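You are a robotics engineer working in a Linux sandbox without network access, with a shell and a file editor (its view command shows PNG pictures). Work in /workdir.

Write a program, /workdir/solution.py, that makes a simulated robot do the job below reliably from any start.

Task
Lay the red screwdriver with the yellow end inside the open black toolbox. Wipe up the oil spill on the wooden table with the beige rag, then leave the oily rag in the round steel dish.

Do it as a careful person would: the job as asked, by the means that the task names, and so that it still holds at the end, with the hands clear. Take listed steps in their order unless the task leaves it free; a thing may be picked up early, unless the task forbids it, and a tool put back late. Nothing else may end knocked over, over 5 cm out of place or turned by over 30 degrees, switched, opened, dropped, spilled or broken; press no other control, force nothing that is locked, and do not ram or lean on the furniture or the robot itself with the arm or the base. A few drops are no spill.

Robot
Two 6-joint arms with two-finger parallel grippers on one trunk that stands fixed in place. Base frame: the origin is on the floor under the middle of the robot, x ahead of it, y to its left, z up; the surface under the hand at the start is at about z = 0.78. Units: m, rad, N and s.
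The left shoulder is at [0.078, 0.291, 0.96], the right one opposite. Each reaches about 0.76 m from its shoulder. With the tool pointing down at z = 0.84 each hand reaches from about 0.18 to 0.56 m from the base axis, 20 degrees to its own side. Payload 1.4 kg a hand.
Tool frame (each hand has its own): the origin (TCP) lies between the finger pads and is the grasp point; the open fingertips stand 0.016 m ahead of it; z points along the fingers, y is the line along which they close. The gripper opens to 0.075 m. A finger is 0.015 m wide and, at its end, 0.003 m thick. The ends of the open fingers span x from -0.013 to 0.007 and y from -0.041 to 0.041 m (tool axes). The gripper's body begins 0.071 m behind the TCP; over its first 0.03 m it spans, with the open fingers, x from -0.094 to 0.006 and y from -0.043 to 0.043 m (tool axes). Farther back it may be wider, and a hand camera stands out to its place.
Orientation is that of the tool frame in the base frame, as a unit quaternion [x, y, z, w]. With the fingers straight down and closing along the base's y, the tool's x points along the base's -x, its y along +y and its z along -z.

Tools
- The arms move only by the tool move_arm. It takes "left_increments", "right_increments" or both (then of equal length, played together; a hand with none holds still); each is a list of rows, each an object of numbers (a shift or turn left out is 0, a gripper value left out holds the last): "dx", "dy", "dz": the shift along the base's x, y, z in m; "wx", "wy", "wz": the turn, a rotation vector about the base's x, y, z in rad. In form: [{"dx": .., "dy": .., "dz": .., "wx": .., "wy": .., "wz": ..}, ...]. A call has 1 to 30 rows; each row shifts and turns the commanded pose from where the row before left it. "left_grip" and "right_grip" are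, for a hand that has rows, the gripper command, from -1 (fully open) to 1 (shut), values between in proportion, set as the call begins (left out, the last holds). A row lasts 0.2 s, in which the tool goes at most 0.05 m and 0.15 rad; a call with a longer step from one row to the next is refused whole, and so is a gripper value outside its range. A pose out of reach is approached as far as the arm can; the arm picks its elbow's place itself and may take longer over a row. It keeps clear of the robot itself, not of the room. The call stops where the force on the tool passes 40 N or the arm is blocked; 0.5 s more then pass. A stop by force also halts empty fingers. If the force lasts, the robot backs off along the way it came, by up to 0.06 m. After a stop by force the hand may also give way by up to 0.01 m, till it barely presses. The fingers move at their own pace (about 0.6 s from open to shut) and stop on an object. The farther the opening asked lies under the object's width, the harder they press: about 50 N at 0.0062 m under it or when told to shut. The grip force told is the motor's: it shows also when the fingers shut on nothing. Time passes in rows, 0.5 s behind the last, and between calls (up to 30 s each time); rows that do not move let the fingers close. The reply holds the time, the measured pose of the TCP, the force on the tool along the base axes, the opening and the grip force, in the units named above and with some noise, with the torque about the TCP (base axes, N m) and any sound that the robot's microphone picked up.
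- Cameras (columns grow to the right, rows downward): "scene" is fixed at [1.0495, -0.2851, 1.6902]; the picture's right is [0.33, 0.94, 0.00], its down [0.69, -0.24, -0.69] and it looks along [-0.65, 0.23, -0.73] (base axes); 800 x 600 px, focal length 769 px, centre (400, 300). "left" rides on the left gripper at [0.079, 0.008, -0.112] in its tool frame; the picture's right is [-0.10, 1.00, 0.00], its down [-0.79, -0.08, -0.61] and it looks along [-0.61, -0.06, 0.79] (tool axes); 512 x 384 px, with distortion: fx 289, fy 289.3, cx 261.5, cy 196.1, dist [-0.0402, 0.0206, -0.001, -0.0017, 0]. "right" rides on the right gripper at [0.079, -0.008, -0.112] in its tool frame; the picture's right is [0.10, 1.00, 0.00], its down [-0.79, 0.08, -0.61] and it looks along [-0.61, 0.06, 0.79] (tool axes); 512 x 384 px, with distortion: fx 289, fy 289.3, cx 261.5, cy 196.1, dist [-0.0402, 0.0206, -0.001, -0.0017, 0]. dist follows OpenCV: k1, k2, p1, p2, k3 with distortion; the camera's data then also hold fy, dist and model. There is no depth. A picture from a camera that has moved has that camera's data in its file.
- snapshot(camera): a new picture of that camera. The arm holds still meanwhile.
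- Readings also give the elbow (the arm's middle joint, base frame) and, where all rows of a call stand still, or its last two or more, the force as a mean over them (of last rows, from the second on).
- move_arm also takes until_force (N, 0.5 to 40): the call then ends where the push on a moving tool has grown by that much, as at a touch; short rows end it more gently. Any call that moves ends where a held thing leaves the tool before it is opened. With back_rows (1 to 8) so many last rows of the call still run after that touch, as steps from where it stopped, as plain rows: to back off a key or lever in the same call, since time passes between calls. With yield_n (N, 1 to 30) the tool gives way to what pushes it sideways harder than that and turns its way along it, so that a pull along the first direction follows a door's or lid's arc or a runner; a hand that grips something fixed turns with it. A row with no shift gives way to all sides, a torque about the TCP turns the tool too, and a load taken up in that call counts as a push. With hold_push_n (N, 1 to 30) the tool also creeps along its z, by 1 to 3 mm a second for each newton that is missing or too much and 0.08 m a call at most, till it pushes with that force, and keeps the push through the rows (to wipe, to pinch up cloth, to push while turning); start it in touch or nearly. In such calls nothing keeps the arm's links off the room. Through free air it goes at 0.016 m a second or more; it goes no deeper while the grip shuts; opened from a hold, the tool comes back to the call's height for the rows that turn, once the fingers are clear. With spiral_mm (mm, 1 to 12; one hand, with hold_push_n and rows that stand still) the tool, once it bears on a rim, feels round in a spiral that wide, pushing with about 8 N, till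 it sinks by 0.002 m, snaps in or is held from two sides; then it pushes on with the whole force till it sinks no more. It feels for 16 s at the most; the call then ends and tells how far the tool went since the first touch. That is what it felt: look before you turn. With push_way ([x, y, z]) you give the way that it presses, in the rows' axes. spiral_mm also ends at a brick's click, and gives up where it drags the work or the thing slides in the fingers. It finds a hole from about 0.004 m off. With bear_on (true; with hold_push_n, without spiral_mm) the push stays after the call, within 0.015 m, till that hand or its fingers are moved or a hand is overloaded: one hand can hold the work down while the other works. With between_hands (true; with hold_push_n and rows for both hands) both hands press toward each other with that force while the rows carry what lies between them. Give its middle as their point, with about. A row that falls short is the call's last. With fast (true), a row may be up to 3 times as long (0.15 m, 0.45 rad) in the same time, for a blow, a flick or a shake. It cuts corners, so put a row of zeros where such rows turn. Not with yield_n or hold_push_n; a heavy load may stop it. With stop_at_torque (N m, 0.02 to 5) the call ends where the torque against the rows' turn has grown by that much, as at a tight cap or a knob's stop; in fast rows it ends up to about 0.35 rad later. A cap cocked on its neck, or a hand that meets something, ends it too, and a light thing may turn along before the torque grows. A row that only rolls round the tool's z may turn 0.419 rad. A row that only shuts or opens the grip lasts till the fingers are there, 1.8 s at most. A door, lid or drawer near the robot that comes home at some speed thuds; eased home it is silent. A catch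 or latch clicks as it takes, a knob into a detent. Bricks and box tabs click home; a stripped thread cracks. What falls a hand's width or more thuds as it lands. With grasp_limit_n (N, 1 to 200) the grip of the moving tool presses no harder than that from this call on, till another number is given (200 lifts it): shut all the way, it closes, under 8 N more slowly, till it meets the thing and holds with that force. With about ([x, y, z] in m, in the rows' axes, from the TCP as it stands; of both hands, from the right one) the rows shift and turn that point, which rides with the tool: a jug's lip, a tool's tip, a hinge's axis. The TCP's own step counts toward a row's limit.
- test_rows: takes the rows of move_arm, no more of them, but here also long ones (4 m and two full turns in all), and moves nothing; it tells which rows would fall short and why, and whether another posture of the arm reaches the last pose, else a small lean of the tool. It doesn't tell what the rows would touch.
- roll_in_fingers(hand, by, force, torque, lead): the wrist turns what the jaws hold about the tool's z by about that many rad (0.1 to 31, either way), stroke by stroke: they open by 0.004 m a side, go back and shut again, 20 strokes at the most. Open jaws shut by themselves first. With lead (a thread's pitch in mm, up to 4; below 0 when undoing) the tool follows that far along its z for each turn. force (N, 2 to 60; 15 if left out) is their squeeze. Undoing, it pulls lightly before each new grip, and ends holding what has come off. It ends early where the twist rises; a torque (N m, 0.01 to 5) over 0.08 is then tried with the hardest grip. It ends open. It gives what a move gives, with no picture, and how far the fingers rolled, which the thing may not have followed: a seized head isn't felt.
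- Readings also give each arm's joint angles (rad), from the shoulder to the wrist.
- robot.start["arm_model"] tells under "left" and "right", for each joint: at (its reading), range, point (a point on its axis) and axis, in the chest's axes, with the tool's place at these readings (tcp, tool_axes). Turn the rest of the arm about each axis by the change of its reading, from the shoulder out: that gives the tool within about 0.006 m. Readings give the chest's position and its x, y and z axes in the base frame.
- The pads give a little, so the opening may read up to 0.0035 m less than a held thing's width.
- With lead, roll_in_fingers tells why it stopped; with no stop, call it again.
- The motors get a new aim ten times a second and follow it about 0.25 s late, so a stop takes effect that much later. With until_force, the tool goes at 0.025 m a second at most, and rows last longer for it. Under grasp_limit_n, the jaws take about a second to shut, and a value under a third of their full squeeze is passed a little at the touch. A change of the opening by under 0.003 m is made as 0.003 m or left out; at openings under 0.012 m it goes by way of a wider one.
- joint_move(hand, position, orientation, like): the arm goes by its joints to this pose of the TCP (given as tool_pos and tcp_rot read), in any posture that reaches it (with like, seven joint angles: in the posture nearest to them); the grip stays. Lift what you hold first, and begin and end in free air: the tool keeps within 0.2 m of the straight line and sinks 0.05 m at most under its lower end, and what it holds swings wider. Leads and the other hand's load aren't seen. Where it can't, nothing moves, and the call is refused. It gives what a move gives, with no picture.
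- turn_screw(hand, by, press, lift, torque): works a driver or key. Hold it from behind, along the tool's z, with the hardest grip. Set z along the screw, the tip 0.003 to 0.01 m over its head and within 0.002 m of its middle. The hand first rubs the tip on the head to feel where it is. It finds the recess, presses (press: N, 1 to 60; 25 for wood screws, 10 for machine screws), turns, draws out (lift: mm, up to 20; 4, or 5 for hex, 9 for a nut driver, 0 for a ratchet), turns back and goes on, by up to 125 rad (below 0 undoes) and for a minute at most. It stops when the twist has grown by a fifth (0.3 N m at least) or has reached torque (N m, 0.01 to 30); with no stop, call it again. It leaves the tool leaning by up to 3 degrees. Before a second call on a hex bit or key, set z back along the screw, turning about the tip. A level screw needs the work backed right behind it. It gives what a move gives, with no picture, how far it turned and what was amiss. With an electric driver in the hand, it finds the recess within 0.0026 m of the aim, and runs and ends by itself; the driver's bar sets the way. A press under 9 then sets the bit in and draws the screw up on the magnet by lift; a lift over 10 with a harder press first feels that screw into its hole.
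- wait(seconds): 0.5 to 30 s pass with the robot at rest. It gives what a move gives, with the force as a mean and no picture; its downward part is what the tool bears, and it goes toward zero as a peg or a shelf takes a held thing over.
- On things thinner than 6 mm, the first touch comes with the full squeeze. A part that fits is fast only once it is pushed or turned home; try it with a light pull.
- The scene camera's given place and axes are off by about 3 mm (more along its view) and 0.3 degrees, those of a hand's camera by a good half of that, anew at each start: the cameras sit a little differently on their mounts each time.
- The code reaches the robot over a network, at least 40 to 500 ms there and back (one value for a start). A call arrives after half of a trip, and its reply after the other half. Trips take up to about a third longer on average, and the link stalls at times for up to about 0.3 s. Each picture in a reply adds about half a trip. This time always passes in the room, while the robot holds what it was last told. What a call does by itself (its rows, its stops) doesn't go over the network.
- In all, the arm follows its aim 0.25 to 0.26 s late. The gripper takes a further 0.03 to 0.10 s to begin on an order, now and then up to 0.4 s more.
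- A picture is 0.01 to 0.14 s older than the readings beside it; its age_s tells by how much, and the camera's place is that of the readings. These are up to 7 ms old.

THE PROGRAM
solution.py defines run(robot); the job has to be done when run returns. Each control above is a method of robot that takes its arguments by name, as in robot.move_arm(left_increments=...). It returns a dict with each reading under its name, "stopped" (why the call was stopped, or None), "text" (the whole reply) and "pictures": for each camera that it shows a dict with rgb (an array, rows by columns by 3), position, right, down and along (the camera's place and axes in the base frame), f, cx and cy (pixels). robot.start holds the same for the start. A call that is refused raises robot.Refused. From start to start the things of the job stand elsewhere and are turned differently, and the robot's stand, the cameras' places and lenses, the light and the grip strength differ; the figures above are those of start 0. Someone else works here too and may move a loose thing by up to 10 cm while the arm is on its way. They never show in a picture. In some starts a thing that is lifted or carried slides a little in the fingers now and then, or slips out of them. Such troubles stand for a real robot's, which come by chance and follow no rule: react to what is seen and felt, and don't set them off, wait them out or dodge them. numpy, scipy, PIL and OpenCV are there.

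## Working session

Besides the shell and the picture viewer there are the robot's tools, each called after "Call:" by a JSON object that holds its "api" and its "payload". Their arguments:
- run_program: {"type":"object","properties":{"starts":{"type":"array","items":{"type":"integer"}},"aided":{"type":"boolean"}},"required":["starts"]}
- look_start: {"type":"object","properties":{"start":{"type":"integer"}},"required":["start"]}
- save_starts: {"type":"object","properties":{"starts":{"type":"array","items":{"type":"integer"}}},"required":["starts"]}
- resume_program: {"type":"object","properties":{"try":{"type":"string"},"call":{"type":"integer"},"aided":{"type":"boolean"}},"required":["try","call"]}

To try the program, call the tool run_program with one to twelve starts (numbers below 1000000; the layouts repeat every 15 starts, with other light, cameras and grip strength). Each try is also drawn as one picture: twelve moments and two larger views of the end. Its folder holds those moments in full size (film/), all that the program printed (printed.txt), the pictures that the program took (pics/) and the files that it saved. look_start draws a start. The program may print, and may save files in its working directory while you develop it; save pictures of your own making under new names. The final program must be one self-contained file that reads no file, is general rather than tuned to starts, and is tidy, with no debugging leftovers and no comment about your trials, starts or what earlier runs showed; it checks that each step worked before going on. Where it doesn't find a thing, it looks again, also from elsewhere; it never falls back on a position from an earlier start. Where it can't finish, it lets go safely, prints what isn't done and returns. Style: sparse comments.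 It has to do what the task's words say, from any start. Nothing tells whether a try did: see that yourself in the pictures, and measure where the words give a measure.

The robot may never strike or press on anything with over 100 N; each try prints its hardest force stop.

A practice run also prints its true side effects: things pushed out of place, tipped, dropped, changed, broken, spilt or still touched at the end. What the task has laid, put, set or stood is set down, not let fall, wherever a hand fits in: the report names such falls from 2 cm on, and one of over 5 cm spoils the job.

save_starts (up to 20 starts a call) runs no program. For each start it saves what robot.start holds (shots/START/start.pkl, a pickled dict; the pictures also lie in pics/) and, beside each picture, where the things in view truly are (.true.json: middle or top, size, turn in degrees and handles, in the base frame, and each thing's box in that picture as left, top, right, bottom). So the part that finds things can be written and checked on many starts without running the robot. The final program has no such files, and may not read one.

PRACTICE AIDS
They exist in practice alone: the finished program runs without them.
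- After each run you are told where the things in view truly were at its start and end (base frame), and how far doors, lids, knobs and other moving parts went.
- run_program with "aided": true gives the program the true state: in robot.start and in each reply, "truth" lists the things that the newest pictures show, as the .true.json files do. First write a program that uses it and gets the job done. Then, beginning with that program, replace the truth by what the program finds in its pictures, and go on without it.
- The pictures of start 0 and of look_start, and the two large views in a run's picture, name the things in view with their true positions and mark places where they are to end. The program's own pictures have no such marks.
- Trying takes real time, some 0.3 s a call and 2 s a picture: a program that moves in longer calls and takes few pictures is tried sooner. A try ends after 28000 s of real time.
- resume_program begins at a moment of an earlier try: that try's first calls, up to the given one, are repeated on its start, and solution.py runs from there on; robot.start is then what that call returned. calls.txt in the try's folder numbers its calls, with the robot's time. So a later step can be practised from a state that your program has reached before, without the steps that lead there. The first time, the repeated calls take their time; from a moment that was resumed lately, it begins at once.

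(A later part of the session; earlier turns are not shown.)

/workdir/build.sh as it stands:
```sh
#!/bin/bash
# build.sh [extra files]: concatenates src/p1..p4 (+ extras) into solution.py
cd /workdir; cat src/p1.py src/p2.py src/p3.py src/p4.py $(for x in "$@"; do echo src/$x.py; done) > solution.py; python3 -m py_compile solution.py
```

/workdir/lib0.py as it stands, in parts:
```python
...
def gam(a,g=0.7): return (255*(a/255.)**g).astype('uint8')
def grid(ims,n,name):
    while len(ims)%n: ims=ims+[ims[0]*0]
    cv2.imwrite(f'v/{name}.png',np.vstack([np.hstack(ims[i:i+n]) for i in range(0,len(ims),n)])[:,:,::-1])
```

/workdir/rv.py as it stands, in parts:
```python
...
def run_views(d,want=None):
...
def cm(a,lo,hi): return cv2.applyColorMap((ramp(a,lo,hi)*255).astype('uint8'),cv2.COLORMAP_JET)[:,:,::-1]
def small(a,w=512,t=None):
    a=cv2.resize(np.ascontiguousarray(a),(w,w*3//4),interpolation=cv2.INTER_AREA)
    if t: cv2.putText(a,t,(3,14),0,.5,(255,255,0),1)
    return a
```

```bash
cd /workdir && for s in 7 9; do echo "#### $s"; cut -c1-220 runs/013_start$s/log.txt; done
```

```text
#### 7
== survey
      truth insulated flat screwdriver [0.22, -0.158, 0.792] 146.0 0 
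      truth rag [0.571, 0.293, 0.793] None None [[0.448, 0.335, 0.794], [0.499, 0.231, 0.787], [0.705, 0.224, 0.781], [0.7, 0.328, 0.788]]
      truth steel parts dish [0.234, 0.189, 0.801] 118.0 0 
      find_box  -> Box(centre=array([ 0.472, -0.296]), yaw=np.float64(0.0)) (1.6s)
      find_dish 000_scene -> Dish(centre=array([0.23 , 0.188])) (0.1s)
1 t3.0 l n3 to [ 0.3    0.358  0.873  0.015 -0.681 -0.268] err [-2. -1. -3.] F [-3.0, -2.5, -0.7] w 0.0749 gap -0.022  
2 t5.1 l n7 to [ 0.27  0.33  1.    0.    0.   -0.4 ] err [-1.  1. -1.] F [-3.3, 0.4, -2.8] w 0.0749 gap 0.041  
3 t6.2 r n2 to [ 0.271 -0.357  0.874 -0.    -0.685  0.262] err [-2.  0. -3.] F [-3.3, 3.3, -2.1] w 0.0749 gap -0.021  
4 t8.3 r n7 to [ 0.27 -0.3   1.    0.    0.    0.4 ] err [-1. -1. -1.] F [-3.4, -0.8, -4.4] w 0.0749 gap 0.032  
8 t12.0 r n10 to [ 0.29 -0.38  1.    0.    0.    1.5 ] err [ 2. -1. -0.] F [2.6, 0.9, 1.5] w 0.0749 gap 0.054  
      find_box  -> Box(centre=array([ 0.472, -0.296]), yaw=np.float64(0.0)) (1.9s)
11 t15.9 r n4 to [ 0.412 -0.376  1.     0.     0.     1.571] err [-1. -0.  1.] F [-5.4, 0.2, -2.7] w 0.0749 gap 0.054  
      find_box  -> Box(centre=array([ 0.472, -0.296]), yaw=np.float64(0.0)) (1.7s)
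      refit_near_rim 012_right -> Box(centre=array([ 0.48 , -0.296]), yaw=np.float64(0.0)) (0.0s)
== stow_driver
== locate
      find_driver 014_scene -> Driver(centre=array([ 0.173, -0.137]), axis=None) (0.0s)
15 t21.3 r n10 to [ 0.209 -0.139  0.952 -0.115  0.08   2.465] err [-0.  1.  1.] F [1.0, 0.6, 1.8] w 0.0749 gap 0.032  
      find_driver 016_right -> Driver(centre=array([ 0.239, -0.164]), axis=array([-0.819,  0.574])) (0.0s)
17 t25.5 r n16 to [ 0.212 -0.184  0.952  0.012 -0.016  0.65 ] err [ 2. -0.  1.] F [2.1, 2.5, 0.9] w 0.0749 gap 0.065  
      find_driver 018_right -> Driver(centre=array([ 0.255, -0.162]), axis=array([-0.801,  0.598])) (0.0s)
== take_driver
19 t29.2 r n12 to [ 0.234 -0.149  0.86   0.046 -0.285 -0.662] err [ 1. -0. -0.] F [-1.9, -1.9, -0.3] w 0.0499 gap 0.026  
      find_driver 020_right -> Driver(centre=array([ 0.267, -0.176]), axis=array([-0.822,  0.57 ])) (0.0s)
21 t30.9 r n2 to [ 0.244 -0.162  0.861  0.038 -0.34  -0.854] err [ 1.  1. -1.] F [0.1, 3.0, 1.9] w 0.0579 gap 0.025  
      find_driver 022_right -> Driver(centre=array([ 0.268, -0.178]), axis=array([-0.822,  0.57 ])) (0.0s)
23 t33.0 r n5 to [ 0.245 -0.165  0.796  0.038 -0.34  -0.854] err [ 0.  3. 13.] F [-0.5, -0.3, 1.7] w 0.0579 gap 0.017 stopped in row 5 (right hand): the force on the tool passed its limit at 40 N (the readings are from a
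== stow_driver
== locate
      find_driver 024_scene -> Driver(centre=array([ 0.173, -0.137]), axis=None) (0.0s)
25 t34.9 r n4 to [ 0.246 -0.162  0.874  0.045 -0.343 -0.856] err [-2. -1. -3.] F [0.7, -1.0, -2.0] w 0.0579 gap 0.017  ['stops so far: 1, the hardest at 40 N']
26 t41.6 r n30 to [ 0.212 -0.134  0.951 -0.148  0.102  2.466] err [ 1. -3. -4.] F [-0.6, -2.2, -3.6] w 0.0749 gap 0.033  ['stops so far: 1, the hardest at 40 N']
      find_driver 027_right -> Driver(centre=array([ 0.239, -0.164]), axis=array([-0.817,  0.576])) (0.0s)
28 t45.8 r n16 to [ 0.212 -0.185  0.952  0.012 -0.016  0.649] err [ 1. -1. -2.] F [-0.7, 0.0, -0.2] w 0.0749 gap 0.065  ['stops so far: 1, the hardest at 40 N']
      find_driver 029_right -> Driver(centre=array([ 0.255, -0.163]), axis=array([-0.803,  0.595])) (0.0s)
== take_driver
30 t49.0 r n10 to [ 0.233 -0.15   0.861  0.17  -0.297 -0.446] err [ 0. -2. -1.] F [1.3, 2.3, 2.7] w 0.0579 gap 0.028  ['stops so far: 1, the hardest at 40 N']
      find_driver 031_right -> Driver(centre=array([ 0.271, -0.174]), axis=array([-0.837,  0.548])) (0.0s)
32 t51.7 r n8 to [ 0.258 -0.166  0.861 -0.22  -0.291 -1.271] err [-0. -1. -2.] F [-1.3, -3.9, 0.0] w 0.0739 gap 0.027  ['stops so far: 1, the hardest at 40 N']
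      find_driver 033_right -> Driver(centre=array([ 0.262, -0.177]), axis=array([-0.822,  0.569])) (0.0s)
34 t53.7 r n5 to [ 0.25  -0.169  0.796 -0.22  -0.291 -1.271] err [ 4.  1. 10.] F [-1.7, -1.8, 19.1] w 0.0739 gap 0.010  ['stops so far: 1, the hardest at 40 N']
      find_driver 035_right -> Driver(centre=array([ 0.266, -0.182]), axis=array([-0.83 ,  0.558])) (0.0s)
36 t55.9 r n4 to [ 0.25  -0.169  0.796 -0.22  -0.291 -1.271] err [-11.  -6.   5.] F [-3.7, -0.8, 15.9] w 0.0256 gap 0.024  ['stops so far: 1, the hardest at 40 N']
37 t57.2 r n3 to [ 0.25  -0.169  0.861 -0.22  -0.291 -1.271] err [-3. -2. -7.] F [-0.5, -1.0, -3.1] w 0.0256 gap 0.024  ['stops so far: 1, the hardest at 40 N']
== lay_driver
38 t59.9 r n9 to [ 0.422 -0.322  0.984 -0.307  0.036 -1.55 ] err [-0.  0. -2.] F [-6.3, 0.5, -3.2] w 0.0256 gap 0.032  ['stops so far: 1, the hardest at 40 N']
      truth insulated flat screwdriver [0.419, -0.286, 0.974] 91.0 12 
      find_box  -> Box(centre=array([ 0.472, -0.296]), yaw=np.float64(0.0)) (1.6s)
      refit_near_rim 039_right -> Box(centre=array([ 0.485, -0.296]), yaw=np.float64(0.0)) (0.0s)
41 t63.8 r n4 to [ 0.427 -0.322  0.864 -0.301  0.136 -1.55 ] err [ 3. -1.  2.] F [1.4, 1.0, 0.9] w 0.0256 gap 0.037  ['stops so far: 1, the hardest at 40 N']
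42 t65.7 r n6 to [ 0.427 -0.322  0.799 -0.301  0.136 -1.55 ] err [ 2. -1.  5.] F [-1.8, 0.1, 3.3] w 0.0256 gap 0.030  ['stops so far: 1, the hardest at 40 N']
43 t67.3 r n4 to [ 0.427 -0.322  0.799 -0.301  0.136 -1.55 ] err [-5. -1.  6.] F [-3.4, 0.1, 2.7] w 0.0403 gap 0.026  ['stops so far: 1, the hardest at 40 N']
44 t68.9 r n4 to [ 0.427 -0.322  0.864 -0.301  0.136 -1.55 ] err [-2. -1. -8.] F [-0.5, -0.1, -1.8] w 0.0406 gap 0.026  ['stops so far: 1, the hardest at 40 N']
      truth insulated flat screwdriver [0.422, -0.287, 0.796] 89.0 0 
      find_driver 045_right -> Driver(centre=array([ 0.429, -0.346]), axis=array([0.002, 1.   ])) (0.0s)
== withdraw
46 t73.5 r n18 to [ 0.27 -0.3   1.    0.    0.    0.4 ] err [ 4. -2. -2.] F [4.2, 0.0, 2.1] w 0.0406 gap 0.032  ['stops so far: 1, the hardest at 40 N']
== withdraw
47 t74.4 l n1 to [ 0.27  0.33  1.    0.    0.   -0.4 ] err [-1.  1. -1.] F [-0.8, 1.1, -1.1] w 0.0749 gap 0.130  ['stops so far: 1, the hardest at 40 N']
#### 9
== survey
      truth insulated flat screwdriver [0.342, -0.194, 0.792] -142.0 0 
      truth rag [0.671, 0.294, 0.793] None None [[0.548, 0.335, 0.794], [0.599, 0.231, 0.787], [0.805, 0.225, 0.781], [0.8, 0.328, 0.788]]
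      truth steel parts dish [0.391, 0.253, 0.801] -107.0 0 
      find_box  -> Box(centre=array([ 0.576, -0.284]), yaw=np.float64(0.0)) (1.6s)
      find_dish 000_scene -> Dish(centre=array([0.388, 0.26 ])) (0.1s)
1 t3.1 l n4 to [ 0.27  0.33  1.    0.    0.   -0.4 ] err [ 4. -1.  0.] F [3.6, -0.8, 2.4] w 0.0749 gap 0.127  
2 t5.4 r n8 to [ 0.27 -0.3   1.    0.    0.    0.4 ] err [2. 0. 0.] F [5.0, 0.0, 1.8] w 0.0749 gap 0.119  
6 t8.9 r n10 to [ 0.29 -0.38  1.    0.    0.    1.5 ] err [ 1. -0. -0.] F [-0.2, 0.6, -0.7] w 0.0749 gap 0.117  
      find_box  -> Box(centre=array([ 0.576, -0.284]), yaw=np.float64(0.0)) (1.8s)
9 t13.3 r n7 to [ 0.516 -0.364  1.    -0.019 -0.139  1.571] err [-2. -1.  1.] F [-11.4, 1.1, -4.6] w 0.0749 gap 0.049  
      find_box  -> Box(centre=array([ 0.576, -0.284]), yaw=np.float64(0.0)) (1.7s)
      refit_near_rim 010_right -> Box(centre=array([ 0.58 , -0.284]), yaw=np.float64(0.0)) (0.0s)
== stow_driver
== locate
      find_driver 012_scene -> Driver(centre=array([ 0.317, -0.202]), axis=None) (0.0s)
13 t18.8 r n11 to [ 0.285 -0.214  0.952  0.007 -0.019  0.364] err [ 2. -1. -0.] F [3.8, 1.2, 1.8] w 0.0749 gap 0.032  
      find_driver 014_right -> Driver(centre=array([ 0.383, -0.175]), axis=array([-0.809, -0.588])) (0.0s)
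15 t20.3 r n3 to [ 0.351 -0.187  0.952  0.007 -0.019  0.37 ] err [-2. -2.  1.] F [-5.7, -2.5, -3.1] w 0.0749 gap 0.056  
      find_driver 016_right -> Driver(centre=array([ 0.38 , -0.174]), axis=array([-0.809, -0.587])) (0.0s)
== take_driver
17 t22.6 r n6 to [ 0.356 -0.19   0.859  0.254 -0.559  0.671] err [ 1. -1. -1.] F [2.4, 0.3, 1.7] w 0.0499 gap 0.042  
      find_driver 018_right -> Driver(centre=array([ 0.388, -0.16 ]), axis=array([-0.818, -0.575])) (0.0s)
19 t23.9 r n1 to [ 0.363 -0.175  0.86   0.197 -0.6    0.678] err [-5. -3. -2.] F [-3.3, -1.5, 0.8] w 0.0499 gap 0.044  
      find_driver 020_right -> Driver(centre=array([ 0.388, -0.159]), axis=array([-0.814, -0.582])) (0.0s)
21 t25.9 r n5 to [ 0.362 -0.175  0.795  0.197 -0.6    0.678] err [1. 0. 8.] F [-4.0, -2.5, 12.6] w 0.0499 gap 0.025  
      find_driver 022_right -> Driver(centre=array([ 0.325, -0.201]), axis=None) (0.0s)
== stow_driver
== locate
      find_driver 023_scene -> None (0.0s)
      find_driver 024_right -> Driver(centre=array([ 0.325, -0.201]), axis=None) (0.0s)
25 t28.1 r n4 to [ 0.362 -0.175  0.86   0.197 -0.6    0.678] err [-3. -2. -5.] F [-0.6, 0.1, -3.5] w 0.0499 gap 0.025  
26 t30.2 r n7 to [ 0.293 -0.213  0.952  0.007 -0.019  0.356] err [-2. -1. -0.] F [-4.0, -0.9, -2.3] w 0.0749 gap 0.037  
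      find_driver 027_right -> Driver(centre=array([ 0.383, -0.177]), axis=array([-0.812, -0.583])) (0.0s)
28 t31.5 r n2 to [ 0.351 -0.189  0.952  0.007 -0.019  0.363] err [-1. -1.  1.] F [-5.5, -3.1, -2.2] w 0.0749 gap 0.056  
      find_driver 029_right -> Driver(centre=array([ 0.38 , -0.174]), axis=array([-0.809, -0.588])) (0.0s)
== take_driver
30 t33.8 r n6 to [ 0.355 -0.189  0.859  0.126 -0.601  0.451] err [ 0.  0. -1.] F [3.5, 0.9, 2.1] w 0.0589 gap 0.044  
      find_driver 031_right -> Driver(centre=array([ 0.39, -0.16]), axis=array([-0.827, -0.562])) (0.0s)
32 t35.1 r n1 to [ 0.364 -0.174  0.86   0.051 -0.629  0.442] err [-2. -1. -1.] F [-4.3, -2.9, -0.3] w 0.0589 gap 0.044  
      find_driver 033_right -> Driver(centre=array([ 0.39, -0.16]), axis=array([-0.833, -0.554])) (0.0s)
34 t37.0 r n5 to [ 0.364 -0.174  0.795  0.051 -0.629  0.442] err [2. 2. 9.] F [-3.6, -3.3, 12.8] w 0.0586 gap 0.023  
      find_driver 035_right -> Driver(centre=array([ 0.391, -0.149]), axis=array([-0.788, -0.616])) (0.0s)
36 t39.0 r n4 to [ 0.364 -0.174  0.795  0.051 -0.629  0.442] err [4. 5. 7.] F [-2.7, -0.8, 5.2] w 0.0253 gap 0.029  
37 t40.4 r n3 to [ 0.319 -0.174  0.86   0.051 -0.629  0.442] err [-1.  1. -3.] F [5.6, 2.3, -1.6] w 0.025 gap 0.001  
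== lay_driver
38 t43.9 r n13 to [ 0.522 -0.292  0.983  0.607 -0.157  1.527] err [-2. -0. -0.] F [-12.0, 2.9, -5.2] w 0.0227 gap 0.032  
      truth insulated flat screwdriver [0.52, -0.321, 0.972] -94.0 25 
      find_box  -> Box(centre=array([ 0.576, -0.284]), yaw=np.float64(0.0)) (1.6s)
      refit_near_rim 039_right -> Box(centre=array([ 0.581, -0.284]), yaw=np.float64(0.0)) (0.0s)
41 t47.7 r n4 to [ 0.523 -0.292  0.863  0.602  0.083  1.527] err [-1. -2.  1.] F [-6.9, 0.7, -1.6] w 0.0224 gap 0.031  
42 t49.6 r n6 to [ 0.523 -0.292  0.798  0.602  0.123  1.527] err [ 1. -1. 10.] F [-3.1, 0.3, 2.6] w 0.0227 gap 0.028  
43 t51.4 r n4 to [ 0.523 -0.292  0.798  0.602  0.123  1.527] err [-2. -1. 10.] F [-1.3, 0.4, 2.3] w 0.0397 gap 0.024  
44 t52.9 r n4 to [ 0.523 -0.292  0.863  0.602  0.083  1.527] err [-2. -1. -9.] F [-2.0, 0.7, -1.8] w 0.0397 gap 0.024  
      truth insulated flat screwdriver [0.529, -0.323, 0.796] -90.0 60 
      find_driver 045_right -> Driver(centre=array([ 0.522, -0.268]), axis=array([ 0.01, -1.  ])) (0.0s)
== withdraw
46 t57.1 r n16 to [ 0.27 -0.3   1.    0.    0.    0.4 ] err [-1. -0. -4.] F [-0.7, -1.5, -2.2] w 0.0397 gap 0.028  
== withdraw
47 t58.1 l n1 to [ 0.27  0.33  1.    0.    0.   -0.4 ] err [ 3. -1.  0.] F [2.8, -0.8, 1.2] w 0.0749 gap 0.130  
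```

```bash
cd /workdir && cat rv.py; ./build.sh dbg
```

```text
import sys,time,json,glob,os
exec(''.join(open(f'src/p{i}.py').read() for i in (1,2,3,4)))
from lib0 import load,gam,grid
from t1 import true_of,mm
np.set_printoptions(precision=3,suppress=True,linewidth=200)
def run_views(d,want=None):
    C={};out={};K={}
    for m in json.load(open(f'runs/{d}/meta.json')):
        n=m['tag'].split('_')[1];hands={h:(np.array(a[0]),a[1],np.array(a[2]).reshape(-1,3)) for h,a in m['hands'].items()}
        K[n]=K.get(n,-1)+1;f=sorted(glob.glob(f'runs/{d}/pics/*_{n}.png'))[K[n]][:-4]
        if want and m['tag'] not in want and len(C.get(n,[]))>=3: continue
        v=View(n,load(f),hands,C.setdefault(n,[]));v.m=m;v.hands=hands;v.tag=m['tag']
        v.box=m['box'] and Box(np.array(m['box'][0]),m['box'][1]);v.dish=m['dish'] and Dish(np.array(m['dish']));v.spill=m['spill'] and np.array(m['spill'])
        out[m['tag']]=v
    return out
def cm(a,lo,hi): return cv2.applyColorMap((ramp(a,lo,hi)*255).astype('uint8'),cv2.COLORMAP_JET)[:,:,::-1]
def small(a,w=512,t=None):
    a=cv2.resize(np.ascontiguousarray(a),(w,w*3//4),interpolation=cv2.INTER_AREA)
    if t: cv2.putText(a,t,(3,14),0,.5,(255,255,0),1)
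    return a
```

```bash
cd /workdir && grep -n "find_driver\|Trying\|== " runs/013_start13/log.txt | cut -c1-160; cat > /tmp/a.py <<'E'
from rv import *
ims=[]
for d,tags in (('013_start9',['020_right','022_right','035_right']),('013_start7',['022_right','033_right','035_right'])):
    V=run_views(d,tags)
    for t in tags: ims.append(small(gam(V[t].rgb),512,d+t))
grid(ims,3,'a')
E
PYTHONPATH=. python3 /tmp/a.py
```

```text
1:== survey
14:== stow_driver
15:== locate
16:      find_driver 012_scene -> Driver(centre=array([ 0.394, -0.153]), axis=array([-0.222, -0.975])) (0.0s)
18:      find_driver 014_right -> Driver(centre=array([ 0.4  , -0.139]), axis=array([-0.203, -0.979])) (0.0s)
19:== take_driver
21:      find_driver 016_right -> Driver(centre=array([ 0.402, -0.133]), axis=array([-0.206, -0.978])) (0.0s)
23:      find_driver 018_right -> Driver(centre=array([ 0.393, -0.175]), axis=None) (0.0s)
24:== stow_driver
25:== locate
26:      find_driver 019_scene -> None (0.0s)
27:      find_driver 020_right -> Driver(centre=array([ 0.393, -0.174]), axis=None) (0.0s)
30:      find_driver 023_right -> Driver(centre=array([ 0.4  , -0.141]), axis=array([-0.199, -0.98 ])) (0.0s)
31:== take_driver
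33:      find_driver 025_right -> Driver(centre=array([ 0.399, -0.142]), axis=array([-0.219, -0.976])) (0.0s)
35:      find_driver 027_right -> Driver(centre=array([ 0.397, -0.146]), axis=None) (0.0s)
36:== stow_driver
37:== locate
38:      find_driver 028_scene -> Driver(centre=array([ 0.39 , -0.159]), axis=None) (0.0s)
41:      find_driver 031_right -> Driver(centre=array([ 0.399, -0.14 ]), axis=array([-0.197, -0.98 ])) (0.0s)
42:== take_driver
44:      find_driver 033_right -> Driver(centre=array([ 0.401, -0.138]), axis=array([-0.204, -0.979])) (0.0s)
46:      find_driver 035_right -> Driver(centre=array([ 0.402, -0.137]), axis=array([-0.208, -0.978])) (0.0s)
49:== lay_driver
56:== stow_driver
57:== lay_driver
68:      find_driver 051_right -> Driver(centre=array([ 0.604, -0.363]), axis=array([ 0.008, -1.   ])) (0.0s)
69:== withdraw
71:== withdrawTraceback (most recent call last):
  File "/tmp/a.py", line 1, in <module>
    from rv import *
  File "/workdir/rv.py", line 2, in <module>
    exec(''.join(open(f'src/p{i}.py').read() for i in (1,2,3,4)))
    ~~~~^^^^^^^^^^^^^^^^^^^^^^^^^^^^^^^^^^^^^^^^^^^^^^^^^^^^^^^^^
  File "<string>", line 5, in <module>
ModuleNotFoundError: No module named 'cv2'
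```

View /workdir/v/a.png

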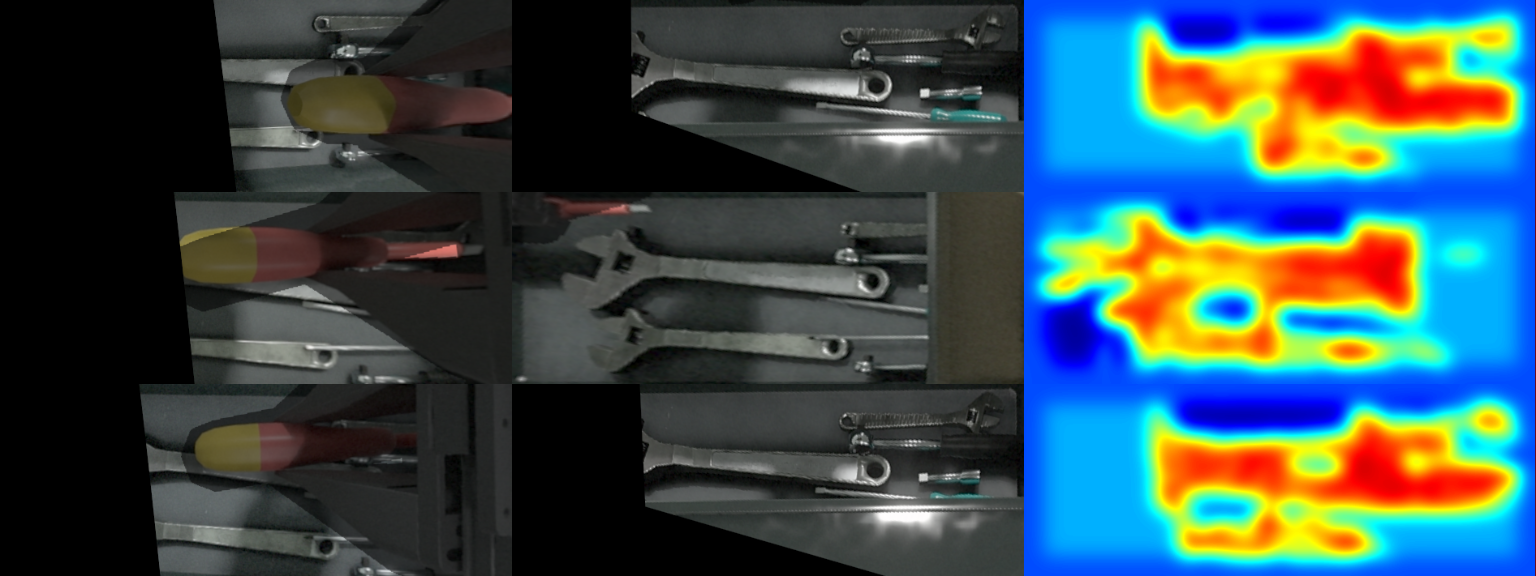

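```bash
cd /workdir && cat > a.py <<'E'
from rv import *
ims=[]
for d,tags in (('013_start9',['020_right','022_right','035_right']),('013_start13',['018_right','027_right','035_right']),('013_start7',['022_right','033_right','035_right'])):
    V=run_views(d,tags)
    for t in tags: ims.append(small(V[t].rgb,512,d+t))
grid(ims,3,'a')
E
python3 a.py
```

```text
(no output)
```

View /workdir/v/a.png

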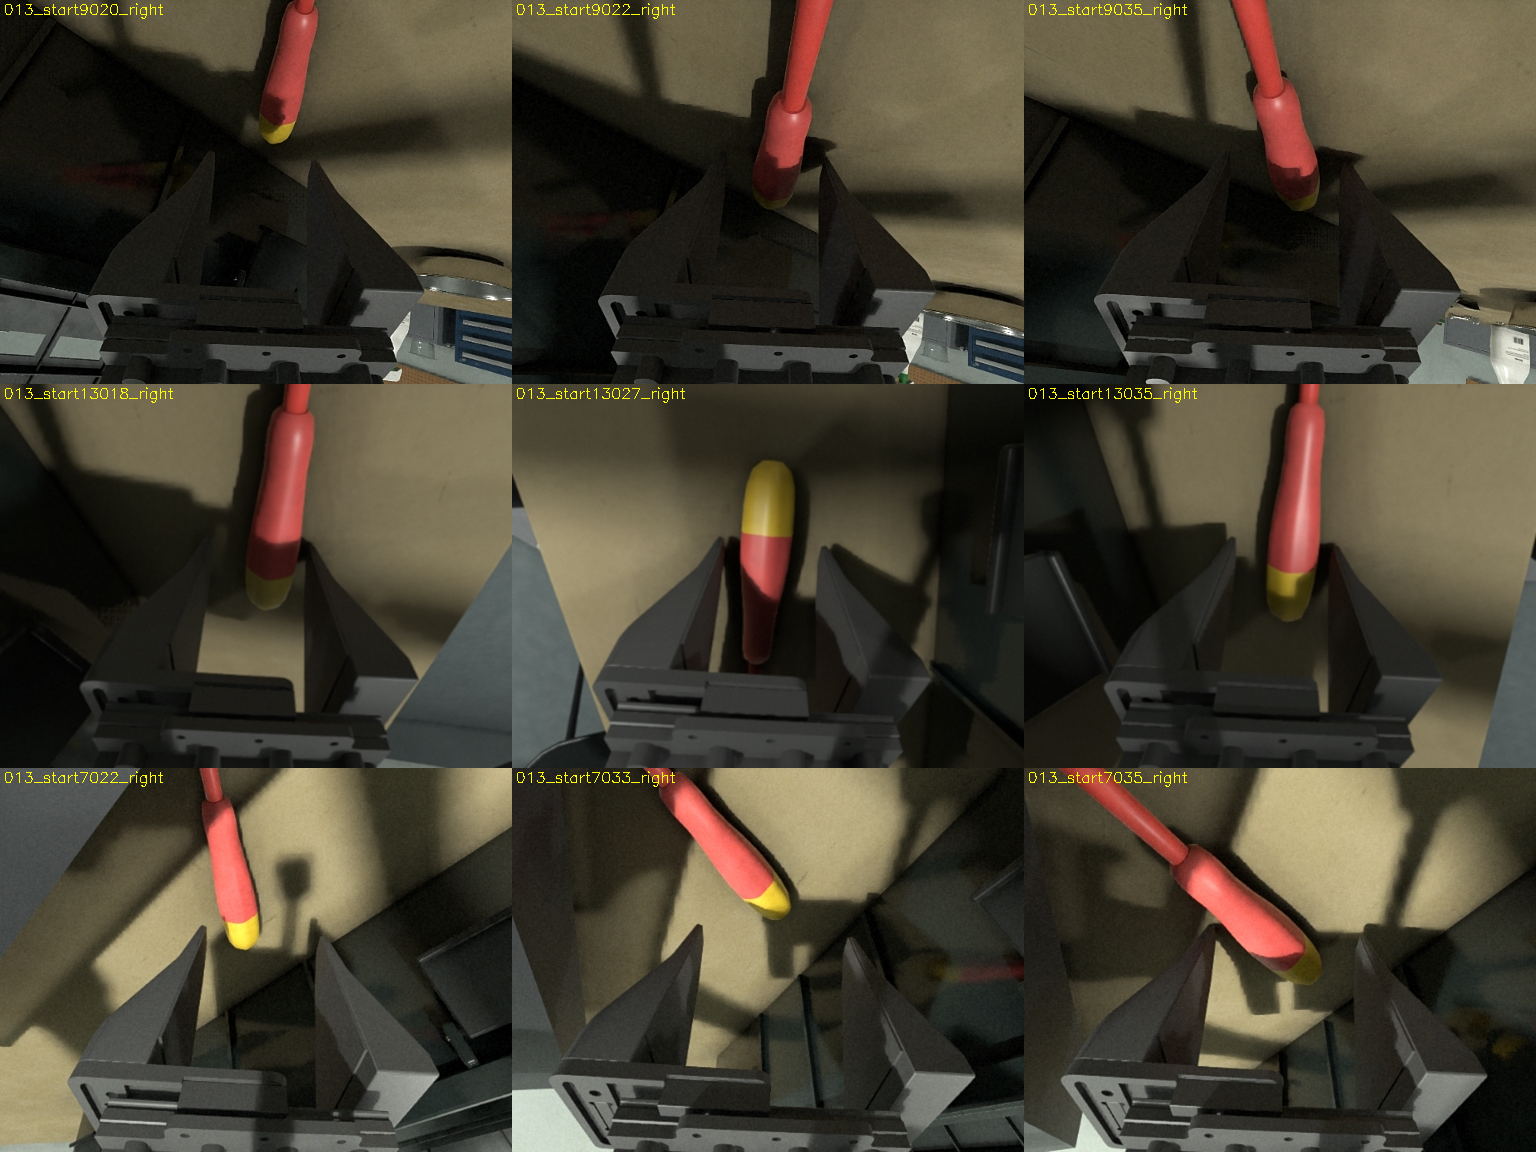

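```bash
cd /workdir && cat > a.py <<'E'
from rv import *
ims=[]
for d,tags in (('013_start9',['020_right','022_right']),('013_start13',['018_right','027_right']),('013_start7',['033_right'])):
    V=run_views(d,tags)
    for t in tags:
        v=V[t]
        ims+=[small(gam(v.rgb),380,t),small(cm(v.red,-.2,1),380,'red -.2..1'),small(cm(v.yellow,-.2,1),380,'yel -.2..1'),small(cm(v.red+v.light,-2,1),380,'R -2..1')]
grid(ims,4,'a')
E
python3 a.py
```

```text
(no output)
```

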